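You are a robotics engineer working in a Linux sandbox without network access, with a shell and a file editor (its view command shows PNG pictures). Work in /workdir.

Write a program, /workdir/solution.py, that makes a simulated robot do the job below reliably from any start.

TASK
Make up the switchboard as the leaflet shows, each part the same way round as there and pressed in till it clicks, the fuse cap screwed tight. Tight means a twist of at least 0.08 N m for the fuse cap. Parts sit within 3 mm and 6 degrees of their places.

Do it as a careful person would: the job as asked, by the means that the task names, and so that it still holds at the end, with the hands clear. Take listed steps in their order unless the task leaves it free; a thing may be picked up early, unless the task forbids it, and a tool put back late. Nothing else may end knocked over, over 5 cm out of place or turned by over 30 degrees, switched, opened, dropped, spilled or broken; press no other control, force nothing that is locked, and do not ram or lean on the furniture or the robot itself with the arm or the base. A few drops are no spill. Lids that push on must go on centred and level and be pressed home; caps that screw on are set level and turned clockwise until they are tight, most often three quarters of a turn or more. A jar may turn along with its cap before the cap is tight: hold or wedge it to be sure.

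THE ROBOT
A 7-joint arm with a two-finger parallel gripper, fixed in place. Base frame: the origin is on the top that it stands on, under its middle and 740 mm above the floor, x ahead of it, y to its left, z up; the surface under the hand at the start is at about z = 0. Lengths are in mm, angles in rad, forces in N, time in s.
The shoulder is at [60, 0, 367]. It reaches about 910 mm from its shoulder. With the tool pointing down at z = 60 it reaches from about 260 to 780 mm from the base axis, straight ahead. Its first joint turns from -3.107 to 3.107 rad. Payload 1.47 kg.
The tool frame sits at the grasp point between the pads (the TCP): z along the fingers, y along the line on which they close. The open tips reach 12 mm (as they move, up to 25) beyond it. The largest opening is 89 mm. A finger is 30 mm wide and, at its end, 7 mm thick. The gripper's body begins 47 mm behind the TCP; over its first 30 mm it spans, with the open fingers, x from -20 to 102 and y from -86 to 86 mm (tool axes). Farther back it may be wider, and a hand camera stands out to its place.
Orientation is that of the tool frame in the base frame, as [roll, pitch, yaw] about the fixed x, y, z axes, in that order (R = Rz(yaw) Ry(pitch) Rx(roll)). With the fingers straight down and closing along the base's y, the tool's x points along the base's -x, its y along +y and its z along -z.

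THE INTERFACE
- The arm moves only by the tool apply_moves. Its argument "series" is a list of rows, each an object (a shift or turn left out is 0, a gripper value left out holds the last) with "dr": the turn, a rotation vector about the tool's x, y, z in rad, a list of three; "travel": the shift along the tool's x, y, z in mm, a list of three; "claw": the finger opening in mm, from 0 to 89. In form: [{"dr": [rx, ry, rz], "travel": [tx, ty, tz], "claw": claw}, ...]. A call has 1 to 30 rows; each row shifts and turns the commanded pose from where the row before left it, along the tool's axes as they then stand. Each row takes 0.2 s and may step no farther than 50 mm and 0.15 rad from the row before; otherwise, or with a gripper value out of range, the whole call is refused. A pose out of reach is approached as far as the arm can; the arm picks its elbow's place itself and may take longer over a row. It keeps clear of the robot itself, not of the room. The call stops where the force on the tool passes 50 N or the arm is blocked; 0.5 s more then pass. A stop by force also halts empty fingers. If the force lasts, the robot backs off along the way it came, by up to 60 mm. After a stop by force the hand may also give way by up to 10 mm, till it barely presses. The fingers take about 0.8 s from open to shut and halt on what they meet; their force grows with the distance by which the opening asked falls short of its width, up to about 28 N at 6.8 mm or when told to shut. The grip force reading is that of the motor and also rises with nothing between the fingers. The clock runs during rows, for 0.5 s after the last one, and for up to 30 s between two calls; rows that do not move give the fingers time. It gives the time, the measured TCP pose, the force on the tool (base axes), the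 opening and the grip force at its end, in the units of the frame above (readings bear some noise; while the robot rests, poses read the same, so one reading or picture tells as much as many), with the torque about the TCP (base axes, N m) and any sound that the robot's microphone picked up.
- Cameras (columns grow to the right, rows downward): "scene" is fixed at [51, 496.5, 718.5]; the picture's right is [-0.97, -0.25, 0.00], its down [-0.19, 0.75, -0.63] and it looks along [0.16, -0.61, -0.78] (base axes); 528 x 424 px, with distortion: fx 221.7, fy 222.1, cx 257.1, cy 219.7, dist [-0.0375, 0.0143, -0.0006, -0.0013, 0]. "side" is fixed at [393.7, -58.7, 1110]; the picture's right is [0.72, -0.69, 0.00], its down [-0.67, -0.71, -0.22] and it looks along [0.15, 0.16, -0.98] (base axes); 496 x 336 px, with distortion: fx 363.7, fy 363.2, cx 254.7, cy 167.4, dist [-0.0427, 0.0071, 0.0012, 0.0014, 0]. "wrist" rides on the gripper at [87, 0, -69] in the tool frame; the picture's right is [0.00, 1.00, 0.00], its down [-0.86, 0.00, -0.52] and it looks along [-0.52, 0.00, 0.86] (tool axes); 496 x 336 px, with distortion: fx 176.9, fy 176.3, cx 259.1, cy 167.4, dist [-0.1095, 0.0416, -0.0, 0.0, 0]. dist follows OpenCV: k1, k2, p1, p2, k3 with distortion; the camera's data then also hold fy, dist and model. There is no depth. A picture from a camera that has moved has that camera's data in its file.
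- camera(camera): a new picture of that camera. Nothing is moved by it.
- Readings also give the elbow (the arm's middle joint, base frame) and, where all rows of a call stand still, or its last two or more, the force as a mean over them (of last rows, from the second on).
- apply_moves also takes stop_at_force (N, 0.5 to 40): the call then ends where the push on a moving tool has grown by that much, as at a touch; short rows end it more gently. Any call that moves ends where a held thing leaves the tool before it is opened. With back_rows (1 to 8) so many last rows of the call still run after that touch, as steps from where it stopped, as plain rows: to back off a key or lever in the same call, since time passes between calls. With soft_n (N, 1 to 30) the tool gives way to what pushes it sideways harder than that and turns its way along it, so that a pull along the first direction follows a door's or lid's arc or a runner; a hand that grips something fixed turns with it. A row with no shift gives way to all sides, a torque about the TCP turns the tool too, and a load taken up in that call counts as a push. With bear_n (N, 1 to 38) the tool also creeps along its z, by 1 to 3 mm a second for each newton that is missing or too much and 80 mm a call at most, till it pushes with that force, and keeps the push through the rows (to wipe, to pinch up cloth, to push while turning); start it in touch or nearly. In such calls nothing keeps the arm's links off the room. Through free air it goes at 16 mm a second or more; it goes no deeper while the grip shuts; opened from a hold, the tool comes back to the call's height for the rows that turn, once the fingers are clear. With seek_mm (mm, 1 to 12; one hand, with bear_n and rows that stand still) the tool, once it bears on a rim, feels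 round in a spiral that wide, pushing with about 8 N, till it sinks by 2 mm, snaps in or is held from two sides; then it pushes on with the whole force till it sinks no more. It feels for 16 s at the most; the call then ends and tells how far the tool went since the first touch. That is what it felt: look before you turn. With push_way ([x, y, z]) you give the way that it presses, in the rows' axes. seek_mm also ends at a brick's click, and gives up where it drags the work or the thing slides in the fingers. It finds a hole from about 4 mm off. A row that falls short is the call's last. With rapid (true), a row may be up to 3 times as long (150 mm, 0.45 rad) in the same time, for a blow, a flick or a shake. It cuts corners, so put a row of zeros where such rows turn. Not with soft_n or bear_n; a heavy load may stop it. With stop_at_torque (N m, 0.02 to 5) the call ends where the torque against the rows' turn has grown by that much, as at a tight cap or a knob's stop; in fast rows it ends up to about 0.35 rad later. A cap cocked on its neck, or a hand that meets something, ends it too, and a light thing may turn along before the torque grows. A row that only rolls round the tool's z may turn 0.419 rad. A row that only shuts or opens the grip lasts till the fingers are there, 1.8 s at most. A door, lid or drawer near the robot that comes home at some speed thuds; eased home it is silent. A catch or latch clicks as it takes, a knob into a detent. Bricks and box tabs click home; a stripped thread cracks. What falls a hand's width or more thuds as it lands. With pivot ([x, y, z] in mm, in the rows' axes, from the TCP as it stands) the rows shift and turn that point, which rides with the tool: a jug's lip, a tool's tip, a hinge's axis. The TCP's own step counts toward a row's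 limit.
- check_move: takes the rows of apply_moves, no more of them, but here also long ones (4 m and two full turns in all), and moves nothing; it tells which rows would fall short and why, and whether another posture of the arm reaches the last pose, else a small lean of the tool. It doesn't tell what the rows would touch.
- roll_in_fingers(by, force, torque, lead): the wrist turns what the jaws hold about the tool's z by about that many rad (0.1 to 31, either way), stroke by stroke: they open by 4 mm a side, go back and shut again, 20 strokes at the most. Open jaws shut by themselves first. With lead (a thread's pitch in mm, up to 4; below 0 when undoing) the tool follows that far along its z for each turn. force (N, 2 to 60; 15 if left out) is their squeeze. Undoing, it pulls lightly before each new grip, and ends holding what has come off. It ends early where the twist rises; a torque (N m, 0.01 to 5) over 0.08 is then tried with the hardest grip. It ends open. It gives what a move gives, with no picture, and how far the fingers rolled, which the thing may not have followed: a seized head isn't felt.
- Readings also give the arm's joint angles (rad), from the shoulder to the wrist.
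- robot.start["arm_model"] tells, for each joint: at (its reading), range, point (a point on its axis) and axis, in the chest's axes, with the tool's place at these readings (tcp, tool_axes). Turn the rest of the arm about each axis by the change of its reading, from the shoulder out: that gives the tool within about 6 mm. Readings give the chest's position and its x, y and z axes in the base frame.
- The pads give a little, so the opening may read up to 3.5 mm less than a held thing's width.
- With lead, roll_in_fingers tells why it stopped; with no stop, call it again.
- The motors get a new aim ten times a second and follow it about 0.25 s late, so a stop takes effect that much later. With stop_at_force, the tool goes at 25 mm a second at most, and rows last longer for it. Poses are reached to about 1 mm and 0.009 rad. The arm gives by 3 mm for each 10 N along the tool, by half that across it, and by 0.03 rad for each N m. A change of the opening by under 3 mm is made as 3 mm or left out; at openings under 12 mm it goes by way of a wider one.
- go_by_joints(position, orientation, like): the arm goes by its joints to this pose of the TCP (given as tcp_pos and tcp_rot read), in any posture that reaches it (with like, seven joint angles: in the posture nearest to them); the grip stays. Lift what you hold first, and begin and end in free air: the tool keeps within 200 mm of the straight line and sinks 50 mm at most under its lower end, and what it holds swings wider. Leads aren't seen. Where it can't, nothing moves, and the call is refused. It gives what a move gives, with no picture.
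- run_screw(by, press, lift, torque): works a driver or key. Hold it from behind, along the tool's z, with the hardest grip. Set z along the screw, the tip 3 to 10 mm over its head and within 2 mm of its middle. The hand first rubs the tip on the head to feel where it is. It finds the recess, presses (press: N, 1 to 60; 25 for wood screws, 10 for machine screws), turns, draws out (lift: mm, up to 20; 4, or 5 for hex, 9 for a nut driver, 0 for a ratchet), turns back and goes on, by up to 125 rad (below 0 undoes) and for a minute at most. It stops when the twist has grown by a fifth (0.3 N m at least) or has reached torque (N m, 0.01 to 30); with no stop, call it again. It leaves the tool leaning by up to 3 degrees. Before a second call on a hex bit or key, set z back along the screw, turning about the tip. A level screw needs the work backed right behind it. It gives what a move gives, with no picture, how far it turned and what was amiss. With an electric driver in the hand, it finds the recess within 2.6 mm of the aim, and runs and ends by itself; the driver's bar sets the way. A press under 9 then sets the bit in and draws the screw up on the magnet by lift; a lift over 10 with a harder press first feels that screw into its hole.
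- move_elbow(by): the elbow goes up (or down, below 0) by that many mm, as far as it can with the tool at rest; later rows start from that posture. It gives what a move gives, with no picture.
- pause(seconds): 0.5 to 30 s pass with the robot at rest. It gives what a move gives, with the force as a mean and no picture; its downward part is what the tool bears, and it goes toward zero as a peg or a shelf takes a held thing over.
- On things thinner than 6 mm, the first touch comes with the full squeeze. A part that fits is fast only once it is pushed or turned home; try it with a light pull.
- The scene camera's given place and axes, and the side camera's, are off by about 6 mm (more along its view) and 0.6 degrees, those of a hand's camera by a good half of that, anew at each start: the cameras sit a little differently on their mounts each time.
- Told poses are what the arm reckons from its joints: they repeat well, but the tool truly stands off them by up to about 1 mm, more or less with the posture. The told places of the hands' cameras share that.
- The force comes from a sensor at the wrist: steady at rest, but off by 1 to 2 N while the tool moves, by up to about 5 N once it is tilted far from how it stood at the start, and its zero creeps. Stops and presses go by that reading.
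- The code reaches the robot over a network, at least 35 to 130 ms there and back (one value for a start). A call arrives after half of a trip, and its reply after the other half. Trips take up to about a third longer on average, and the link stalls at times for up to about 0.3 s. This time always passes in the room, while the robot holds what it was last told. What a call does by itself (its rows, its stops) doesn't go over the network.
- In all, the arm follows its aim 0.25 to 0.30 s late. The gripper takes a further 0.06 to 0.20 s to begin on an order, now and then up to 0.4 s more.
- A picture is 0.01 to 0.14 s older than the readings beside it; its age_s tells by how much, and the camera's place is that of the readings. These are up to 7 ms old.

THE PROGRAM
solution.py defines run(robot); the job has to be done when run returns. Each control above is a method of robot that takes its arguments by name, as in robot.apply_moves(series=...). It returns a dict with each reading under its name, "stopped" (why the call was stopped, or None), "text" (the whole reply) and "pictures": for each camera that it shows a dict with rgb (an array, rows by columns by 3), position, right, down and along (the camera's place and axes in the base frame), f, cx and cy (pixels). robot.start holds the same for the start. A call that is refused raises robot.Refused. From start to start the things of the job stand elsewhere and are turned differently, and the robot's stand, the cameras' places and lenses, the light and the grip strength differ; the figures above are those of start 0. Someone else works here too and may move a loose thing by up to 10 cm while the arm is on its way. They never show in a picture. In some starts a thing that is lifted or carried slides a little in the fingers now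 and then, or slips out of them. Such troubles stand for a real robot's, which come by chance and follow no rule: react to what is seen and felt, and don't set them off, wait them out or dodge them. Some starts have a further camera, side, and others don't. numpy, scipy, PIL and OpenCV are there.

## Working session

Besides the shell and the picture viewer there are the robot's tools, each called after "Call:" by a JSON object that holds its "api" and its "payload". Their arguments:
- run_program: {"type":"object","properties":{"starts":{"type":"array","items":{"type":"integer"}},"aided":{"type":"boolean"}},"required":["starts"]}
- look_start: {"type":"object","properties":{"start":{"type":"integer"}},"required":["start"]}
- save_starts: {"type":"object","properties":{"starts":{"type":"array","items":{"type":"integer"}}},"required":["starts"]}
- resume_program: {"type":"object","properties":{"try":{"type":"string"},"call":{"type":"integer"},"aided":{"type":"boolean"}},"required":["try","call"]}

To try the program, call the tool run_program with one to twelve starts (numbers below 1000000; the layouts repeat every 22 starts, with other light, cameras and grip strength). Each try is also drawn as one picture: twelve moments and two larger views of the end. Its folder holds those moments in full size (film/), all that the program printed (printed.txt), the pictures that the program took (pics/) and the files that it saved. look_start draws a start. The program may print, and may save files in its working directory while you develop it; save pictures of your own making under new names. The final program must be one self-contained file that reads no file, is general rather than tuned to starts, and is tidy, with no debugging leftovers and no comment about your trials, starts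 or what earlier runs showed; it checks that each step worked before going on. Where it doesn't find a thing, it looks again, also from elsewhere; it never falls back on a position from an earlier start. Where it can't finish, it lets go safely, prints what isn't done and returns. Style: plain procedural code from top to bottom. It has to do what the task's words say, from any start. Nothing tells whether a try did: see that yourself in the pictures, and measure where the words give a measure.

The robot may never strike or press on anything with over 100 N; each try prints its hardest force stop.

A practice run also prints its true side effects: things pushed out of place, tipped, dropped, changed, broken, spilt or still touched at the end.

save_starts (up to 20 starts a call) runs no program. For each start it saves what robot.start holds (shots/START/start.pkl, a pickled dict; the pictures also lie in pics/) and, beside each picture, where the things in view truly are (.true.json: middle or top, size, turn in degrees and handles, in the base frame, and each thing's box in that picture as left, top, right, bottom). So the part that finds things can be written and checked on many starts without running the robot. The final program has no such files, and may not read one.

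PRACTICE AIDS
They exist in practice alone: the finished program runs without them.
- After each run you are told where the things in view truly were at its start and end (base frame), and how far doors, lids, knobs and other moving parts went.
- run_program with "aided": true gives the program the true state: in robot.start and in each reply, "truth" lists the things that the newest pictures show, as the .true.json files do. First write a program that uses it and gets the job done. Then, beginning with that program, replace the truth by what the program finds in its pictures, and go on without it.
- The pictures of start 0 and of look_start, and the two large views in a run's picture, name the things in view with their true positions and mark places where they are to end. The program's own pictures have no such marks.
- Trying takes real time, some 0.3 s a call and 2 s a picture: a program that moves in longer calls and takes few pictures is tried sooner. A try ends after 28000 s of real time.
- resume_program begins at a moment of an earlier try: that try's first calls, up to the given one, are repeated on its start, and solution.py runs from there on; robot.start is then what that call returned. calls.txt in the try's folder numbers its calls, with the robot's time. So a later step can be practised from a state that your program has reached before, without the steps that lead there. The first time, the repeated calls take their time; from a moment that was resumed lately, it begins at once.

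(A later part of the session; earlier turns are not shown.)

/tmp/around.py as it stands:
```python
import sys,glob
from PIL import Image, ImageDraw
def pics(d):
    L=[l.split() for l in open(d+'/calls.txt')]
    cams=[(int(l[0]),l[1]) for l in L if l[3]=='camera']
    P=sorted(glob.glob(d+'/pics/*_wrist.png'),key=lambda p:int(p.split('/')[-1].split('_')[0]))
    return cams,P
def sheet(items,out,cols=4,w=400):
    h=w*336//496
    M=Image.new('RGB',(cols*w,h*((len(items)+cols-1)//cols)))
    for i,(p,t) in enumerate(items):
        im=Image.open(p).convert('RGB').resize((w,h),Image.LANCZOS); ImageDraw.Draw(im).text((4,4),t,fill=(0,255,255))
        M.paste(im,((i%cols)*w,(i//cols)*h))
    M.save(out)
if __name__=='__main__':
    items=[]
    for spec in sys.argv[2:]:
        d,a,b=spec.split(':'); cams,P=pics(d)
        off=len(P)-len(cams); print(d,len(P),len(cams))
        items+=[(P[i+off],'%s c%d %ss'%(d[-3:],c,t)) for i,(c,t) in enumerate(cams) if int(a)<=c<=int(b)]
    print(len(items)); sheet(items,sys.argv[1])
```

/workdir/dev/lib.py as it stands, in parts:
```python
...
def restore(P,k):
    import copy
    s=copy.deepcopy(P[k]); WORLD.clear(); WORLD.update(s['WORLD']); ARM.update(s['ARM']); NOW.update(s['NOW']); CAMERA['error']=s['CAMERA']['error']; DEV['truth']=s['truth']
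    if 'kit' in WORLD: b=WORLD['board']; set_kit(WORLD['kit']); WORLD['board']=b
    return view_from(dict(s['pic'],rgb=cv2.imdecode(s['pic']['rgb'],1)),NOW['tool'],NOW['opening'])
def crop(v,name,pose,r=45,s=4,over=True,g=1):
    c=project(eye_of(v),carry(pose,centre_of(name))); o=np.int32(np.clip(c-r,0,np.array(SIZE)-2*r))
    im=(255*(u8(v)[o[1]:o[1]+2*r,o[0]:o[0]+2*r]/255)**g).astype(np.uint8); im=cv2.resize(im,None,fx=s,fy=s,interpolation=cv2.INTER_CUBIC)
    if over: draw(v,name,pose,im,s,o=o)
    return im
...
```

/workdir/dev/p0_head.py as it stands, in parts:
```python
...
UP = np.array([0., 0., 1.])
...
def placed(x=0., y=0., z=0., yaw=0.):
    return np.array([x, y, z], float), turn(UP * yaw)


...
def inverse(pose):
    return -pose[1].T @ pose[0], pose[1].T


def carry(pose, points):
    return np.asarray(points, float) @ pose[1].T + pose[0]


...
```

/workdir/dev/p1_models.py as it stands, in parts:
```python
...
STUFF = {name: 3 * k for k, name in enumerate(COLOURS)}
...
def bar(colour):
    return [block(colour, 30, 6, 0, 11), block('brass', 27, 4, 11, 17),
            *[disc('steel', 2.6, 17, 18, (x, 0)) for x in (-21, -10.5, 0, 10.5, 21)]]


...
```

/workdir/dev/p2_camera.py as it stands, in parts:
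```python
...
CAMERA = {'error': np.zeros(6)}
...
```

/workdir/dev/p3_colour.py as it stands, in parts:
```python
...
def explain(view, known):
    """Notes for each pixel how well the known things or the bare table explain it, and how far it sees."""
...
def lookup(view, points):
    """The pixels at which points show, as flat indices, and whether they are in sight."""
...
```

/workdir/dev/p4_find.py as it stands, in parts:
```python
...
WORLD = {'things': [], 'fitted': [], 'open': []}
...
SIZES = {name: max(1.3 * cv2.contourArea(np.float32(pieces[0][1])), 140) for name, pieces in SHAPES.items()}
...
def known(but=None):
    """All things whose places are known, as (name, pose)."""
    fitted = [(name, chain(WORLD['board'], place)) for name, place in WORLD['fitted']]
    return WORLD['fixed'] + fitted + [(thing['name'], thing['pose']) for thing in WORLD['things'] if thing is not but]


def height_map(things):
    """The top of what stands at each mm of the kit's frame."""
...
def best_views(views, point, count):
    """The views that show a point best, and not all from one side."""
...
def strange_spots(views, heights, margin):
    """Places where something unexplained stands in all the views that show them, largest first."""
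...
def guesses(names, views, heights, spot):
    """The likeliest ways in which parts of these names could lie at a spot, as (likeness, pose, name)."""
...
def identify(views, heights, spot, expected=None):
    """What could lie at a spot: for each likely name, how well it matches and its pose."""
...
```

```bash
cd /workdir; sed -n '7,24p' runs/041_start169/log.txt | cut -c1-900 | grep -n "grid -254"; cat dev/hooks.py; python3 - <<'E'
import sys; sys.path.insert(0,'/tmp')
from around import *
d='runs/041_start169'; cams,P=pics(d)
it=[(P[i+1],'#%d c%d'%(i,c)) for i,(c,t) in enumerate(cams) if i in (1,2,3,5,6,22)]
sheet(it,'/tmp/a.png',3,496)
E
```

```text
5:grid -254,126 t0 | face plate 255,126 t0 | fuse 0,149 t0 | socket -169,-73 t0 | fan regulator -247,-72 t0 | socket 333,-144 t0 | light switch -164,4 t0 | power switch -217,4 t0 | light switch -324,4 t5 | fuse holder 158,-7 t0 | light switch 217,5 t0 | bell push 271,5 t0 | knob -319,-72 t0 | lamp -270,4 t0 | power switch 324,5 t0 | charger 190,-171 t0 | fuse cap 234,-92 t0 | neutral bar -83,117 t0

import sys, pickle, time, os, copy
DEV = {'pics': [], 'truth': [], 'time': 0, 't0': time.time(), 'file': None, 'calls': 0}
TRUE_NAMES = {'indicator lamp': 'lamp', 'socket module': 'socket', 'charger module': 'charger', 'grey grid': 'grid', 'gold face plate': 'face plate', 'cartridge fuse': 'fuse'}
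def log(*a, end='\n'):
    if DEV['file'] is None: DEV['file'] = open('log.txt', 'w')
    print(*a, end=end, file=DEV['file'], flush=True)
def log_reply(reply):
    DEV['time'] = reply['time']
    if reply['stopped'] and 'force on the tool changed' not in reply['stopped'] and 'it sank' not in reply['stopped']: log('[stop: %s]' % reply['stopped'][:110], end=' ')
    for l in reply['text'].split('\n'):
        if l.startswith('heard') and 'snap' not in l or 'out of reach' in l: log('[%s]' % l[:90], end=' ')
def state():
    return copy.deepcopy(dict(WORLD=WORLD, ARM=ARM, CAMERA={k: CAMERA[k] for k in ('error', 'gain', 'boost', 'black') if k in CAMERA}, NOW={k: v for k, v in NOW.items() if k != 'robot'}))
def log_picture(picture, reply):
    DEV['truth'] = reply.get('truth') or []
    DEV['pics'].append(dict(pic=dict(picture, rgb=cv2.imencode('.png', np.asarray(picture['rgb'], np.uint8))[1]), truth=DEV['truth'], **state()))
    with open('pics.pkl', 'ab') as f: pickle.dump(DEV['pics'][-1], f)
    log('#%d' % (len(DEV['pics']) - 1), end=' ')
def log_world():
    log('camera', CAMERA['error'].round(2), CAMERA['gain'].round(2), len(WORLD['things']))
    log(' | '.join('%s %d,%d t%d' % (t['name'], *carry(inverse(WORLD['kit']), middle_of(t))[:2], np.degrees(tilt_of(t['pose']))) for t in WORLD['things']))
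def log_truth(name, pose, before=None):
    c = carry(pose, centre_of(name)); out = ''
    if before is not None: out = 'moved %.1f %.1f° t%d' % (apart(pose, before)[0], np.degrees(apart(pose, before)[1]), np.degrees(tilt_of(pose)))
    if DEV['truth']:
        t = min(DEV['truth'], key=lambda t: np.linalg.norm(t['centre'] - c))
        if np.linalg.norm(t['centre'] - c) < 25:
            out += ' true %s e%s yaw %.0f tilt %d foot %.0f' % (t['name'], (WORLD['kit'][1].T @ (c - t['centre']))[:2].round(1), (np.degrees(yaw_of(pose)) - t['yaw'] + 180) % 360 - 180, t['tilt'], t['foot_top_z'][0])
    log('   ', out)
def log_fitted(name, place):
    if 'truth' in NOW['robot'].start and DEV.get('check'):
        snapshot(); log_truth(name, chain(WORLD['board'], place))
def log_step(name):
    k = len(WORLD['fitted']); pickle.dump(state(), open('step%d.pkl' % k, 'wb'))
    log('\n== %d %s t=%.1f real %d' % (k, name, DEV['time'], time.time() - DEV['t0']))
def log_end():
    log('\nEND t=%.0f real %d' % (DEV['time'], time.time() - DEV['t0'])); print('fitted', len(WORLD['fitted']))
def resume(robot):
    if robot.start['time'] < 1: return False
    s = pickle.load(open(open('/workdir/dev/resume.txt').read().strip(), 'rb'))
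    snapshot(); WORLD.update(s['WORLD']); ARM.update(s['ARM']); CAMERA.update(boost=1, black=0); CAMERA.update(s['CAMERA']); learn_colours(CAMERA['gain']); board = WORLD['board']; set_kit(WORLD['kit']); WORLD['board'] = board
    if 'missed' in s:
        NOW['missed'] = s['missed']; name, *spot = STEPS[len(WORLD['fitted'])]; NOW['clicks'] = 0
        if fell_in(name, placed(*spot)): WORLD['open'].remove(name); WORLD['fitted'].append((name, placed(*spot)))
    if 'stop' in s: del STEPS[s['stop']:]
    return True
DEV['check'] = True
```

View /tmp/a.png

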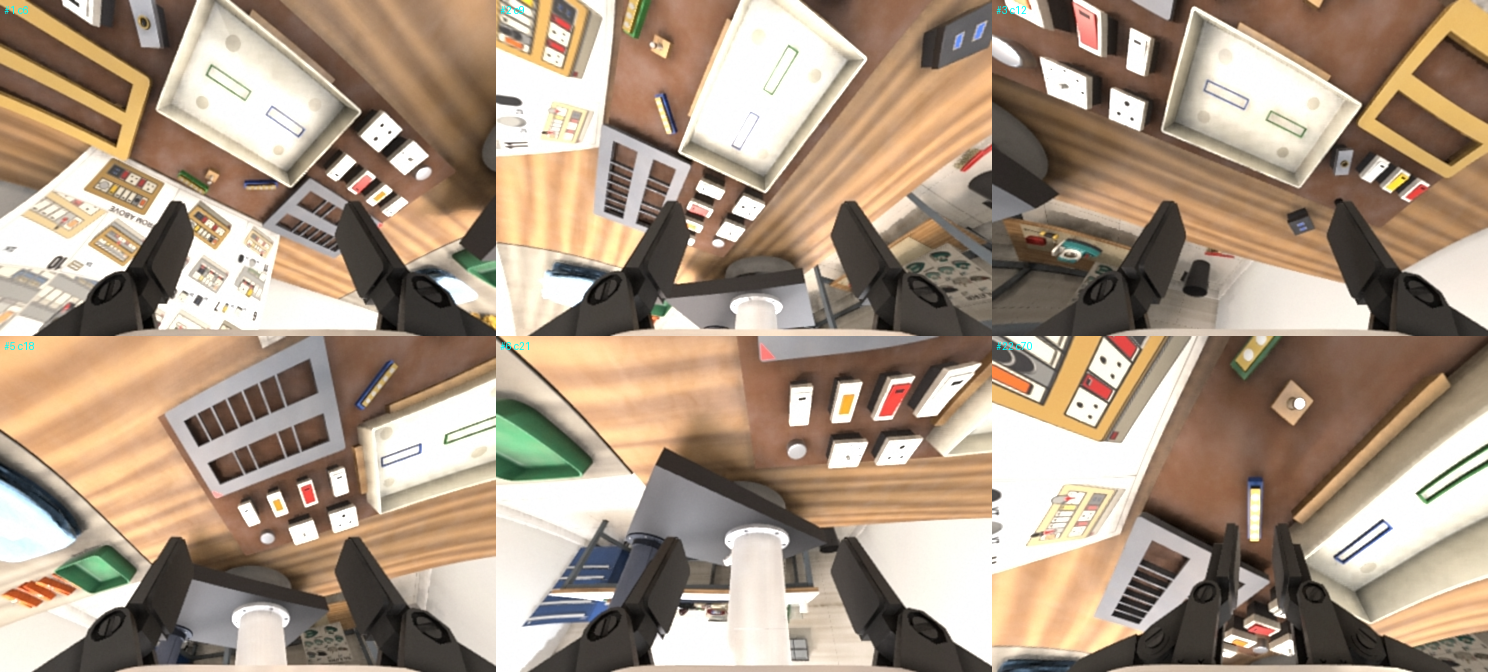

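```bash
cd /workdir; ls dev /tmp/*.py | tr '\n' ' '; echo; cat /tmp/sub.py; sed -n '/^def view_from/,/^def eye_of/p;/^def learn_colours/,/^def climb/p' solution.py; sed -n '/^def snapshot/,/^def forget/p' dev/p7*.py 2>/dev/null | head -5
```

```text
/tmp/a.py /tmp/around.py /tmp/e.py /tmp/e1.py /tmp/e2.py /tmp/e3.py /tmp/e4.py /tmp/e5.py /tmp/e6.py /tmp/final.py /tmp/lint.py /tmp/src.py /tmp/sub.py /tmp/wrap.py  dev: build.py c1.py c10.py c11.py c12.py c13.py c14.py c15.py c16.py c17.py c18.py c19.py c2.py c20.py c21.py c3.py c4.py c5.py c6.py c7.py c8.py c9.py cal.pkl col.pkl drop.txt extra.py extra_plate.py faces.py fing.py g1.py gather.py hooks.py i1.py k1.py k10.py k11.py k12.py k13.py k2.py k3.py k4.py k5.py k6.py k7.py k8.py k9.py lib.py m1.py mk_resume.py p0_head.py p1_models.py p2_camera.py p3_colour.py p4_find.py p5_room.py p6_grips.py p7_move.py p8_look.py p9_job.py resume.txt s1.py s2.py s3.py s4.py s5.py s6.py s7.py s8.py s9.py t1.py t2.py t3.py t4.py t5.py v1.py v2.py v3.py w1.py world0.pkl world1.pkl world10.pkl world11.pkl world12.pkl world13.pkl world18.pkl world20.pkl world21.pkl world3.pkl world5.pkl world6.pkl world8.pkl world9.pkl 
def sub(f,a,b,n=1):
    p=f'/workdir/dev/{f}.py'; s=open(p).read(); assert s.count(a)>=1,(f,a); open(p,'w').write(s.replace(a,b) if n==0 else s.replace(a,b,n))
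def between(f,a,b,new):
    p=f'/workdir/dev/{f}.py'; s=open(p).read(); i=s.index(a); j=s.index(b,i+1) if b else len(s); open(p,'w').write(s[:i]+new+s[j:])
def view_from(picture, tool, opening):
    """A wrist picture without its lens distortion, and a mask of what the hand leaves free."""
    rgb = np.asarray(picture['rgb'], np.float32)
    if 'map' not in CAMERA:
        learn_camera(picture, rgb)
    u, v = CAMERA['map']
    rgb = rgb * CAMERA['boost'] + CAMERA['black']
    axes = Rotation.from_matrix(np.array([picture['right'], picture['down'], picture['along']]).T).as_matrix()
    view = {'rgb': cv2.remap(rgb, u, v, cv2.INTER_CUBIC, borderMode=cv2.BORDER_REPLICATE),
            'told': (np.array(picture['position'], float), axes), 'hand': fingers(tool, opening),
            'inside': (u > 1) & (v > 1) & (u < rgb.shape[1] - 2) & (v < 280)}
    view['free'] = view['inside'] & ~ndimage.binary_dilation(trace(eye_of(view), view['hand'])[1], iterations=6)
    return view


def eye_of(view, error=None):
def learn_colours(gain):
    """Tabulates how well each pixel colour suits each stuff, for a camera with these gains."""
    axis = (np.arange(BINS, dtype=np.float32) + .5) * 16 / BINS
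    cube = np.array(np.meshgrid(axis, axis, axis, indexing='ij')).reshape(3, -1)
    slack, table = (.2 + .016 * cube.mean(0)) ** 2, []
    for name, shades in SHADES:
        grey, squares = shades.mean(1)[:, None], []
        for vividness in (.87, 1, 1.13) if name in ('mat', 'wood') else (.55, .7, .85, 1, 1.12, 1.24):
            line = np.sqrt(np.clip((grey + vividness * (shades - grey)) * gain, 0, 255)).astype(np.float32)
            for a, b in zip(line, line[1:]):
                off, way = cube - a[:, None], b - a
                share = np.clip(way @ off / (way @ way + 1e-6), 0, 1)
                squares.append(((off - way[:, None] * share) ** 2).sum(0))
        length = np.linalg.norm(np.diff(np.sqrt(shades), axis=0), axis=1).sum()
        table.append(-2.5 * np.log1p(np.min(squares, axis=0) / slack / 3) - .5 * np.log(length + 1))
    CAMERA['suits'], CAMERA['gain'] = np.array(table, np.float32), gain


def colour_codes(view):
    level = (np.sqrt(np.clip(view['rgb'], 0, 255)) * BINS / 16).astype(np.int32)
    return (level[..., 0] * BINS + level[..., 1]) * BINS + level[..., 2]


def explain(view, known):
    """Notes for each pixel how well the known things or the bare table explain it, and how far it sees."""
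    suits, code = CAMERA['suits'], colour_codes(view)
    near, faces, stuffs, owners = trace(eye_of(view), known + view['hand'])
    names = np.array([name for name, _ in known + view['hand']] + ['table'])[owners]
    ground = np.array([STUFF['mat'], STUFF['wood']])
    usual = np.maximum(suits[ground].max(0), suits[ground + 2].max(0) - 1)[code]
    for stuff in set(stuffs) - {STUFF[name] + k for name in ('mat', 'wood') for k in range(3)}:
        there = cv2.dilate(np.uint8(stuffs == stuff)[faces], np.ones((5, 5))) > 0
        shaded = stuff + (stuff == STUFF['cream'] and len(WORLD['fitted']) > 2)
        usual[there] = np.maximum(usual[there], suits[stuff:shaded + 1, code[there]].max(0))
    blind = cv2.dilate(np.uint8(np.isin(names, ('leaflet', 'stand')))[faces], np.ones((7, 7))) > 0
    usual[blind] = suits.max(0)[code[blind]]
    depth = 1 / np.maximum(cv2.dilate(near, np.ones((3, 3))), 1e-4)
    view.update(code=code, usual=usual, range=view['inside'] * (5 + depth))


def lookup(view, points):
    """The pixels at which points show, as flat indices, and whether they are in sight."""
    eye = eye_of(view)
    local = (points - eye[0].astype(np.float32)) @ eye[1].astype(np.float32)
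    scale = np.float32(CAMERA['f']) / np.maximum(local[..., 2], 5)
    u, v = (np.clip(local[..., k] * scale + (SIZE[k] / 2 + .5), 0, SIZE[k] - 1).astype(np.int32) for k in (0, 1))
    index = v * SIZE[0] + u
    return index, (local[..., 2] > 5) & (local[..., 2] < view['range'].take(index))


def likeness(model, positions, rotations, views):
    """For many poses of a model: by how much it explains the views better than what is known, in mm2."""
    rotations = rotations.transpose(0, 2, 1).astype(np.float32)
    points, normals = model[:, :3] @ rotations + positions[:, None].astype(np.float32), model[:, 3:6] @ rotations
    rows = (model[:, 7].astype(np.int32) + slant_of(normals[..., 2])) * BINS ** 3
    total = 0
    for view in views:
        sight = eye_of(view)[0].astype(np.float32) - points
        facing = np.einsum('ijk,ijk->ij', sight, normals).clip(0) / np.sqrt(np.einsum('ijk,ijk->ij', sight, sight))
        index, seen = lookup(view, points)
        gain = CAMERA['suits'].take(rows + view['code'].take(index)) - view['usual'].take(index)
        total = total + (gain.clip(-2.5, 2.5) * facing * seen) @ model[:, 6]
    return total / len(views)


def climb(score, state, spread_by, rounds, count=100):
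def snapshot():
    act([{}])
    picture = NOW['robot'].camera(camera='wrist')['pictures']['wrist']  # final
    reply = NOW['robot'].camera(camera='wrist'); picture = reply['pictures']['wrist']; log_picture(picture, reply)  # dev
    return view_from(picture, NOW['tool'], NOW['opening'])
```

```bash
cd /workdir; sed -n '/^def snapshot/,/^def forget/p' final_v1.py; sed -n '/^def set_kit/,/^def known/p' final_v1.py
```

```text
def snapshot():
    act([{}])
    picture = NOW['robot'].camera(camera='wrist')['pictures']['wrist']
    return view_from(picture, NOW['tool'], NOW['opening'])


def tour(targets):
    """Views of (point, distance, spin) targets, as far as they can be had."""
    views = []
    for target, distance, spin in targets:
        joints = view_pose(np.array(target, float), distance, spin)
        if joints is not None and (fly if 'kit' in WORLD else swing)(joints):
            views.append(snapshot())
    return views


def look_at(target, distance, spins_to_try):
    """Views of one point from several sides."""
    return tour([(target, distance, spin) for spin in spins_to_try])


# ---------------------------------------------------------------- looking

ROUNDS = ((0, 140), (-260, 100), (-380, -60), (-200, -90), (0, -140), (200, -90), (380, -60), (260, 100))
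OUTSKIRTS = ((-500, 150), (-500, -200), (-250, -280), (0, -280), (250, -280), (500, -200), (500, 150))
LEVEL = (20, 20, .01, .01, .01, 10)


def measure_box(rough, views):
    """Measures the box, and how the camera sits on its mount, from many guesses. Returns the best share and pose."""
    fits = []
    for x, y in itertools.product(range(-16, 17, 8), repeat=2):
        CAMERA['error'] = np.zeros(6)
        (kit,), share = fit_edges(views, [(edges_of('box'), chain(rough, placed(x, y)), 1)], (8, 6, 4, 2), LEVEL, True)
        fits.append((share, kit, CAMERA['error']))
    share, kit, CAMERA['error'] = max(fits, key=lambda fit: fit[0])
    return share, kit


def locate_kit():
    """Finds the kit and measures the box. Returns the close views that were taken."""
    for target in ((430, 0, 0), (350, -300, 0), (350, 300, 0), (100, -450, 0), (100, 450, 0)):
        wide = tour([(target, 540, 0)])
        match = 0
        for level in (1.1, .85, 1.4):
            if wide and match < 45:
                learn_colours(level * CAMERA['cast'])
                match, kit = find_kit(wide[0])
        if match >= 45:
            set_kit(kit)
            views = look_at(kit[0] + UP * 40, 260, (-1.5, 0, 1.5))
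            share, kit = measure_box(sharpen_kit(kit, wide + views), views)
            if share > .85:
                floor = carry(kit, [(x, y, 15) for x in range(-70, 71, 10) for y in (-30, -22, 22, 30)])
                shades = [np.median(pixels(view['rgb'], project(eye_of(view), floor)), 0) for view in views]
                learn_colours(np.mean(shades, 0) / (200, 193, 173))
                set_kit(kit)
                return views
            CAMERA['error'] = np.zeros(6)
    raise RuntimeError('the kit was not found')


def locate_frame(thing, views):
    """Measures where the grid or the plate lies, searching round it if need be. Tells whether it was found."""
    name, rough, heights = thing['name'], thing['pose'], height_map(known(thing))
    level = placed(yaw=yaw_of(rough))[1]
    for view in views:
        explain(view, known(thing))
    for scatter in (0, 30, 70):
        if scatter:
            spots = thing['pose'][0] + RANDOM.normal(size=(6, 3)) * scatter
            close = best_views(views, thing['pose'][0], 3) or views
            _, rough = max((settle(name, close, heights, spot, level, (30, 30, .15, .15, .2), 14, 9) for spot in spots),
                           key=lambda found: found[0])
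        play = (10, 10, 5, 5, 5, 5) if scatter or tilt_of(rough) > .02 else LEVEL
        offsets = itertools.product(range(-15, 16, 5), (-7, 0, 7)) if len(views) > 1 else [(0, 0)]
        fits = [fit_edges(views, [(edges_of(name), chain(rough, placed(x, y)), 0)], (4, 3, 2, 1.5), play)
                for x, y in offsets]
        (pose,), share = max(fits, key=lambda fit: fit[1] - .004 * apart(fit[0][0], rough)[0])
        if share > .55:
            thing['pose'] = pose
            return True
    return False


def find_frame(thing):
    """Looks round the last place of the grid or the plate, from several sides, till it is found."""
    spot = thing['pose'][0]
    for distance, spins_to_try in ((320, (-1.2, 0, 1.2)), (420, (-.6, .6, 1.8)), (260, (-1.8, -.3, .9))):
        views = look_at(spot, distance, spins_to_try)
        if views and locate_frame(thing, views):
            return True
    raise RuntimeError('the %s was not found' % thing['name'])


def look_closer(spots):
    """Takes two more looks at each spot and enters what is there, while parts are missing."""
    for spot in spots:
        if missing():
            discover(look_at(spot, 210, (-.8, .8)), 120)


def survey():
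    """Finds the kit and all its parts, and calibrates the camera on the way."""
    views = locate_kit()
    views += tour([(carry(WORLD['kit'], (x, y, 25)), 290, 0) for x, y in ROUNDS])
    for name, home in (*HOMES.items(), ('fuse', placed(0, 150, 12))):
        pose = chain(WORLD['kit'], home)
        WORLD['things'].append({'name': name, 'pose': pose, 'options': {name: (9, pose)}, 'play': IN_HOLE})
    frames = [thing for thing in WORLD['things'][:2] if locate_frame(thing, views)]
    outlines = [(edges_of('box'), WORLD['kit'], 1), *[(edges_of(thing['name']), thing['pose'], 1) for thing in frames]]
    poses, _ = fit_edges(views, outlines, (4, 3, 2, 1.5), LEVEL, True)
    set_kit(poses[0])
    for thing, pose in zip(frames, poses[1:]):
        thing['pose'] = pose
    look_closer(discover(views)[:5])


def forget(thing):
def set_kit(kit):
    """Places all that stands fixed round the kit, and the bounds that the hand has to keep."""
    WORLD['kit'] = WORLD['board'] = kit
    leaflet = chain(kit, (np.array([0., 215, 0]), turn((-np.pi / 6, 0, 0))))
    WORLD['fixed'] = [('box', kit), ('mat', kit), ('stand', placed()), ('leaflet', leaflet)]
    WORLD['bounds'] = [('table', kit), ('walls', kit), ('box margin', kit), ('easel', leaflet)]


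def known(but=None):
```

```bash
cd /workdir; cat dev/lib.py; echo ------; ls -t dev/*.py | head -12; cat $(ls -t dev/[ckvst][0-9]*.py | head -2); sed -n '/^STUFFS\|^SHADES\|^COLOURS/,/^def learn_colours/p' dev/p3_colour.py | head -70; head -60 dev/p3_colour.py
```

```text
import glob,pickle,sys,time,os
sys.path[:0]=['/workdir/v','/workdir']
sys.path.append('/workdir/dev'); from build import source; open('/tmp/src.py','w').write(source(False)); exec(compile(source(False),'/tmp/src.py','exec')); DEV['file']=sys.stdout
from m import sheet
def load(i):
    f=sorted(glob.glob(f'/workdir/runs/01[56]_start{i}/pics.pkl'))[0]; D=pickle.load(open(f,'rb'))
    CAMERA.clear(); CAMERA.update(error=np.zeros(6))
    D['views']=[view_from(p['pic'],(np.array(p['tcp_pos']),Rotation.from_euler('xyz',p['tcp_rot']).as_matrix()),p['opening']) for p in D['pics']]
    T={}
    for L in [D['start']['truth']]+[p['truth'] for p in D['pics']]:
        for t in L:
            if not any(k[0]==t['name'] and np.linalg.norm(np.array(k[1])-t['centre'])<8 for k in T): T[t['name'],tuple(t['centre'])]=t
    D['truth']=list(T.values()); return D
STARTS=[0,1,3,5,6,8,9,10,11,12,13,18,20,21]
def draw(view,name,pose,im,s=1,col=(0,255,255),o=(0,0)):
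    eye=eye_of(view)
    for pc in SHAPES[name]:
        u=((project(eye,carry(pose,corners_of(pc)))-o+.5)*s-.5); n=len(u)//2
        for q in (u[:n],u[n:]): cv2.polylines(im,[np.round(q*16).astype(np.int32)],True,col,1,cv2.LINE_AA,4)
def u8(v): return v['rgb'].clip(0,255).astype(np.uint8)
NAMES={'indicator lamp':'lamp','socket module':'socket','charger module':'charger','grey grid':'grid','gold face plate':'face plate','cartridge fuse':'fuse'}
def true_things(D):
    out=[]
    for t in D['truth']:
        out.append((NAMES.get(t['name'],t['name']),placed(*t['centre'][:2],t['foot_top_z'][0],np.radians(t['yaw'])),t))
    return out

def pics(run):
    out=[]
    with open(f'/workdir/runs/{run}/pics.pkl','rb') as f:
        try:
            while True: out.append(pickle.load(f))
        except EOFError: pass
    CAMERA.clear(); learn_camera(out[0]['pic'],np.float32(cv2.imdecode(out[0]['pic']['rgb'],1))); CAMERA.update(out[-1]['CAMERA']); learn_colours(CAMERA.get('gain',np.ones(3)))
    return out
def restore(P,k):
    import copy
    s=copy.deepcopy(P[k]); WORLD.clear(); WORLD.update(s['WORLD']); ARM.update(s['ARM']); NOW.update(s['NOW']); CAMERA['error']=s['CAMERA']['error']; DEV['truth']=s['truth']
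    if 'kit' in WORLD: b=WORLD['board']; set_kit(WORLD['kit']); WORLD['board']=b
    return view_from(dict(s['pic'],rgb=cv2.imdecode(s['pic']['rgb'],1)),NOW['tool'],NOW['opening'])
def crop(v,name,pose,r=45,s=4,over=True,g=1):
    c=project(eye_of(v),carry(pose,centre_of(name))); o=np.int32(np.clip(c-r,0,np.array(SIZE)-2*r))
    im=(255*(u8(v)[o[1]:o[1]+2*r,o[0]:o[0]+2*r]/255)**g).astype(np.uint8); im=cv2.resize(im,None,fx=s,fy=s,interpolation=cv2.INTER_CUBIC)
    if over: draw(v,name,pose,im,s,o=o)
    return im
def near(name): return min(named(name),key=lambda t:np.linalg.norm(t['pose'][0]-NOW['tool'][0]))
------
dev/p9_job.py
dev/p7_move.py
dev/p5_room.py
dev/p4_find.py
dev/c21.py
dev/p0_head.py
dev/p2_camera.py
dev/p8_look.py
dev/p6_grips.py
dev/p3_colour.py
dev/p1_models.py
dev/c20.py
import sys,glob,pickle,io,copy,hashlib,re
root=sys.argv[1]
src='\n'.join('\n'.join(l for l in open(f).read().split('\n') if not l.endswith('  # final')) for f in sorted(glob.glob(root+'/p[0-9]_*.py')))+open('/workdir/dev/hooks.py').read()
exec(compile(src,'s','exec')); DEV['file']=io.StringIO()
L=open('/workdir/dev/lib.py').read(); exec(L[L.index('def pics('):L.index('def crop(')])
def show(tag,x):
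    def flat(x):
        if isinstance(x,dict): return [flat(v) for k,v in sorted(x.items())]
        if isinstance(x,(list,tuple)): return [flat(v) for v in x]
        if x is None or isinstance(x,str): return x
        return (np.round(np.asarray(x,float),3)+0).tolist()
    print(tag,hashlib.md5(repr(flat(x)).encode()).hexdigest()[:8],flush=True)
for run in ('039_start136','039_start143'):
    P=pics(run); views=[restore(P,j) for j in range(1,12)]; restore(P,24); WORLD['things']=[t for t in WORLD['things'] if t['name'] in (*FRAMES,'fuse')]
    show('left',discover(views)); show('things',[(t['name'],t['pose']) for t in WORLD['things']])
    for name,*spot in STEPS[2:]:
        for t in named(name)[:1]:
            show('fit '+name,fitting_plan(t,placed(*spot)))
            if name not in FRAMES: show('stage '+name,staging_plan(t))
    for n in SHAPES:
        if n in WORLD['open']: show('grips '+n,fitting_grips(n)); show('surf',surface(n,5))
    txt=open(f'/workdir/runs/{run}/log.txt').read()
    for k in [int(k) for k in re.findall(r'#(\d+) grip',txt)][::2]:
        v=restore(P,k); show('grip',(measure_grip(v),NOW['grip'])); measure_board([v]); show('board',WORLD['board'])
        show('room',spare_room([NOW['joints'],NOW['joints']+.3]))
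    v=restore(P,len(P)-3); WORLD['open']=['fuse','knob']; WORLD['things']=[]
    rummage('fuse',[v],WORLD['board'],True); show('rum',DEV['last']); rummage('knob',[v],WORLD['board'],True); show('rum',DEV['last'])
    views=[restore(P,j) for j in range(0,4)]; learn_colours(CAMERA['cast']); show('kit',find_kit(views[0]))
    show('lies',[lies_in(n,placed(1,1,3,.15),placed()) for n in ('lamp','knob','face plate')])
# regression of the survey's discover on saved runs: compare with what the run went on to fit
from lib import *
import re,io
for run in sorted(glob.glob('/workdir/runs/03[69]_*'))[int(sys.argv[1])::2]:
    P=pics(os.path.basename(run))
    txt=open(run+'/log.txt').read(); k=int(re.search(r'#(\d+) grid scatter',txt).group(1))
    views=[restore(P,j) for j in range(1,k+1)]
    j=min(j for j in range(k+1,len(P)) if len(P[j]['WORLD'].get('things',[]))>3); restore(P,j); old=WORLD['things']; WORLD['things']=old[:3] if old[2]['name']=='fuse' else [t for t in old if t['name'] in (*FRAMES,'fuse')]
    DEV['file']=io.StringIO(); t=time.time(); left=discover(views)
    new=WORLD['things']; diff=[]
    for a in old:
        b=[b for b in new if np.linalg.norm(middle_of(a)-middle_of(b))<10]
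        if not b or b[0]['name']!=a['name'] or abs(tilt_of(a['pose'])-tilt_of(b[0]['pose']))>.2: diff.append((a['name'],round(np.degrees(tilt_of(a['pose']))),b and (b[0]['name'],round(np.degrees(tilt_of(b[0]['pose']))))))
    print(run[-12:],len(old),len(new),'left',len(left),'%.0fs'%(time.time()-t),diff,missing(),flush=True)

# ---------------------------------------------------------------- matching by colour

BINS = 48


def learn_colours(gain):
    """Tabulates how well each pixel colour suits each stuff, for a camera with these gains."""
    axis = (np.arange(BINS, dtype=np.float32) + .5) * 16 / BINS
    cube = np.array(np.meshgrid(axis, axis, axis, indexing='ij')).reshape(3, -1)
    slack, table = (.2 + .016 * cube.mean(0)) ** 2, []
    for name, shades in SHADES:
        grey, squares = shades.mean(1)[:, None], []
        for vividness in (.87, 1, 1.13) if name in ('mat', 'wood') else (.55, .7, .85, 1, 1.12, 1.24):
            line = np.sqrt(np.clip((grey + vividness * (shades - grey)) * gain, 0, 255)).astype(np.float32)
            for a, b in zip(line, line[1:]):
                off, way = cube - a[:, None], b - a
                share = np.clip(way @ off / (way @ way + 1e-6), 0, 1)
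                squares.append(((off - way[:, None] * share) ** 2).sum(0))
        length = np.linalg.norm(np.diff(np.sqrt(shades), axis=0), axis=1).sum()
        table.append(-2.5 * np.log1p(np.min(squares, axis=0) / slack / 3) - .5 * np.log(length + 1))
    CAMERA['suits'], CAMERA['gain'] = np.array(table, np.float32), gain


def colour_codes(view):
    level = (np.sqrt(np.clip(view['rgb'], 0, 255)) * BINS / 16).astype(np.int32)
    return (level[..., 0] * BINS + level[..., 1]) * BINS + level[..., 2]


def explain(view, known):
    """Notes for each pixel how well the known things or the bare table explain it, and how far it sees."""
    suits, code = CAMERA['suits'], colour_codes(view)
    near, faces, stuffs, owners = trace(eye_of(view), known + view['hand'])
    names = np.array([name for name, _ in known + view['hand']] + ['table'])[owners]
    ground = np.array([STUFF['mat'], STUFF['wood']])
    usual = np.maximum(suits[ground].max(0), suits[ground + 2].max(0) - 1)[code]
    for stuff in set(stuffs) - {STUFF[name] + k for name in ('mat', 'wood') for k in range(3)}:
        there = cv2.dilate(np.uint8(stuffs == stuff)[faces], np.ones((5, 5))) > 0
        shaded = stuff + (stuff == STUFF['cream'] and len(WORLD['fitted']) > 2)
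        usual[there] = np.maximum(usual[there], suits[stuff:shaded + 1, code[there]].max(0))
    blind = cv2.dilate(np.uint8(np.isin(names, ('leaflet', 'stand')))[faces], np.ones((7, 7))) > 0
    usual[blind] = suits.max(0)[code[blind]]
    depth = 1 / np.maximum(cv2.dilate(near, np.ones((3, 3))), 1e-4)
    view.update(code=code, usual=usual, range=view['inside'] * (5 + depth))


def lookup(view, points):
    """The pixels at which points show, as flat indices, and whether they are in sight."""
    eye = eye_of(view)
    local = (points - eye[0].astype(np.float32)) @ eye[1].astype(np.float32)
    scale = np.float32(CAMERA['f']) / np.maximum(local[..., 2], 5)
    u, v = (np.clip(local[..., k] * scale + (SIZE[k] / 2 + .5), 0, SIZE[k] - 1).astype(np.int32) for k in (0, 1))
    index = v * SIZE[0] + u
    return index, (local[..., 2] > 5) & (local[..., 2] < view['range'].take(index))


def likeness(model, positions, rotations, views):
    """For many poses of a model: by how much it explains the views better than what is known, in mm2."""
    rotations = rotations.transpose(0, 2, 1).astype(np.float32)
    points, normals = model[:, :3] @ rotations + positions[:, None].astype(np.float32), model[:, 3:6] @ rotations
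```

```bash
cd /workdir/dev; cat > c22.py <<'E'
from lib import *
P=pics('041_start169'); print(CAMERA['gain'],CAMERA['boost'],CAMERA['black'])
views=[restore(P,j) for j in range(1,12)]; restore(P,22)
WORLD['things']=[t for t in WORLD['things']]
for v in views: explain(v,known())
H=height_map(known()); bar=placed(645,-10,12,np.radians(-53)); print(carry(inverse(WORLD['kit']),bar[0]))
spots=strange_spots(views,H,0); print([carry(inverse(WORLD['kit']),s).round().tolist() for s in spots])
spot=bar[0]+UP*7
bv=best_views(views,spot,3); print([[v is w for w in views].index(True) for v in bv])
print([(round(m),n) for m,p,n in guesses(['earth bar','neutral bar','knob','fuse cap'],bv,H,spot)], SIZES['earth bar'])
print({k:v[0] for k,v in identify(bv,H,spot).items()})
made = np.maximum(*[CAMERA['suits'][k:STUFF['mat']:3].max(0) for k in (0, 2)])
ims=[]
for v in views:
    if lookup(v,np.float32([spot]))[1].all():
        a=crop(v,'earth bar',bar,30,4); w=dict(v,rgb=np.repeat((made[v['code']]>v['usual']+.3)[...,None]*255.,3,2)); ims+=[np.vstack([a,crop(w,'earth bar',bar,30,4)])]
from PIL import Image
Image.fromarray(np.hstack(ims)).save('/tmp/a.png')
E
python3 c22.py; sed -n '/^PAINTS\|^STUFFS\|^COLOURS\|^SHADES/,/^STUFF /p' p1_models.py | head -50; grep -n "SHADES\|STUFF =" p*.py | head
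```

```text
[1.27494484 1.32115142 1.45340416] 1.0 0.0
[ 23.54398651 185.59966703  11.99946445]
[[-362.0, 23.0, 19.0], [-418.0, 111.0, 7.0], [-344.0, 128.0, 39.0], [-205.0, 127.0, 39.0], [-298.0, 126.0, 39.0], [-161.0, 125.0, 39.0], [-244.0, 126.0, 39.0], [-267.0, 126.0, 39.0], [-455.0, 207.0, 7.0], [-462.0, 163.0, 7.0], [117.0, 158.0, 19.0], [-463.0, 118.0, 7.0], [157.0, -7.0, 51.0], [-425.0, 162.0, 7.0], [119.0, 123.0, 19.0], [-154.0, 68.0, 39.0], [-417.0, 208.0, 7.0], [-348.0, 185.0, 39.0], [-350.0, 68.0, 39.0], [-236.0, 190.0, 39.0], [-302.0, 190.0, 39.0], [-269.0, 190.0, 39.0], [-149.0, 94.0, 39.0], [-356.0, 94.0, 39.0], [-12.0, 141.0, 21.0], [-230.0, 62.0, 39.0], [51.0, 107.0, 19.0], [-73.0, -46.0, 22.0], [-300.0, 62.0, 39.0], [17.0, 133.0, 19.0], [353.0, 188.0, 39.0], [-266.0, 62.0, 39.0], [119.0, 99.0, 19.0], [-197.0, 61.0, 39.0], [-326.0, 61.0, 39.0], [-98.0, 185.0, 19.0], [-152.0, 178.0, 39.0], [-356.0, 160.0, 39.0], [22.0, 184.0, 19.0], [-180.0, 60.0, 39.0]]
[3, 0, 1]
[(480, 'earth bar'), (422, 'earth bar'), (336, 'earth bar'), (279, 'earth bar'), (-403, 'neutral bar'), (-525, 'fuse cap'), (-534, 'knob'), (-638, 'neutral bar'), (-674, 'knob'), (-878, 'knob')] 936.0
{'earth bar': np.float32(1.1639936)}
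COLOURS = {
    'white': ([(140, 136, 124), (214, 211, 198), (290, 285, 265)], [(45, 40, 32), (86, 79, 67), (160, 152, 135)]),
    'black': ([(25, 25, 24), (95, 95, 92)], DARK),
    'slate': ([(38, 38, 38), (61, 61, 62), (150, 150, 155)], DARK),
    'grey': ([(75, 75, 75), (150, 150, 150)], [(28, 26, 24), (75, 72, 68)]),
    'steel': ([(70, 70, 70), (132, 130, 124), (270, 265, 245)], [(30, 24, 20), (52, 42, 36), (130, 122, 108)]),
    'mark': ([(10, 8, 6), (130, 122, 110)], [(10, 8, 6), (70, 65, 58)]),
    'red': ([(130, 35, 32), (181, 50, 46), (230, 65, 60), (250, 190, 180)], [(45, 14, 12), (140, 40, 35)]),
    'orange': ([(190, 95, 35), (250, 135, 50), (260, 215, 170)], [(90, 42, 16), (200, 100, 38)]),
    'yellow': ([(165, 138, 45), (235, 198, 62), (255, 235, 150)], [(60, 48, 16), (175, 145, 46)]),
    'brass': ([(70, 60, 35), (124, 106, 58), (240, 205, 120), (255, 255, 230)], [(35, 28, 15), (90, 72, 40)]),
    'blue': ([(60, 80, 150), (36, 40, 66), (80, 78, 88)], [(14, 15, 25), (30, 38, 85)]),
    'green': ([(60, 115, 62), (35, 52, 26), (95, 100, 62)], [(12, 18, 8), (32, 62, 26)]),
    'gold': ([(130, 104, 58), (166, 137, 80), (250, 220, 140)], [(45, 33, 15), (100, 78, 40)]),
    'cream': ([(110, 104, 90), (200, 193, 173), (255, 250, 230)], [(55, 50, 40), (170, 163, 143)]),
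    'port': ([(60, 72, 135), (140, 155, 200)], [(25, 30, 60), (80, 90, 140)]),
    'mat': ([(48, 34, 26), (80, 58, 45), (120, 90, 74)], [(26, 18, 13), (48, 34, 26)]),
    'wood': ([(55, 43, 31), (104, 83, 61), (185, 142, 100)], [(32, 24, 17), (55, 43, 31)]),
}
STUFF = {name: 3 * k for k, name in enumerate(COLOURS)}
SHADES = [(name, np.array(shades)) for name, (top, side) in COLOURS.items() for shades in (top, side + top, side)]


def slant_of(rise):
    """Which shades suit a face whose normal rises so: 0 looks up, 1 slants, 2 is upright."""
    return np.int32(rise < .85) + (rise < .2)


def block(colour, x, y, low, high, at=(0, 0)):
    """An upright prism, given by its half sizes."""
    return colour, np.array([(x, y), (-x, y), (-x, -y), (x, -y)], float) + at, low, high


def disc(colour, radius, low, high, at=(0, 0)):
    angles = np.linspace(0, 2 * np.pi, 20 if radius > 5 else 8, endpoint=False)
    return colour, radius * np.c_[np.cos(angles), np.sin(angles)] + at, low, high


def module(colour, half, *marks):
    return [block(colour, half, 22.5, 22, 31), block('black', half - 1.8, 20.3, 0, 22), *marks]


def switch(colour):
    rocker = [block(colour, 8.8, 5.87, 31, 34.6 + .8 * step, (0, 11.74 * step)) for step in (-1, 0, 1)]
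    return module('white', 11.5, *rocker, block('mark', 4.5, 2, 35.4, 35.6, (0, 12)))


def bar(colour):
    return [block(colour, 30, 6, 0, 11), block('brass', 27, 4, 11, 17),
            *[disc('steel', 2.6, 17, 18, (x, 0)) for x in (-21, -10.5, 0, 10.5, 21)]]
p1_models.py:25:STUFF = {name: 3 * k for k, name in enumerate(COLOURS)}
p1_models.py:26:SHADES = [(name, np.array(shades)) for name, (top, side) in COLOURS.items() for shades in (top, side + top, side)]
p3_colour.py:12:    for name, shades in SHADES:
p3_colour.py:109:    nominal = np.array([np.mean(shades[:3], 0) for _, shades in SHADES])[stuffs[1:]] * CAMERA['gain']
```

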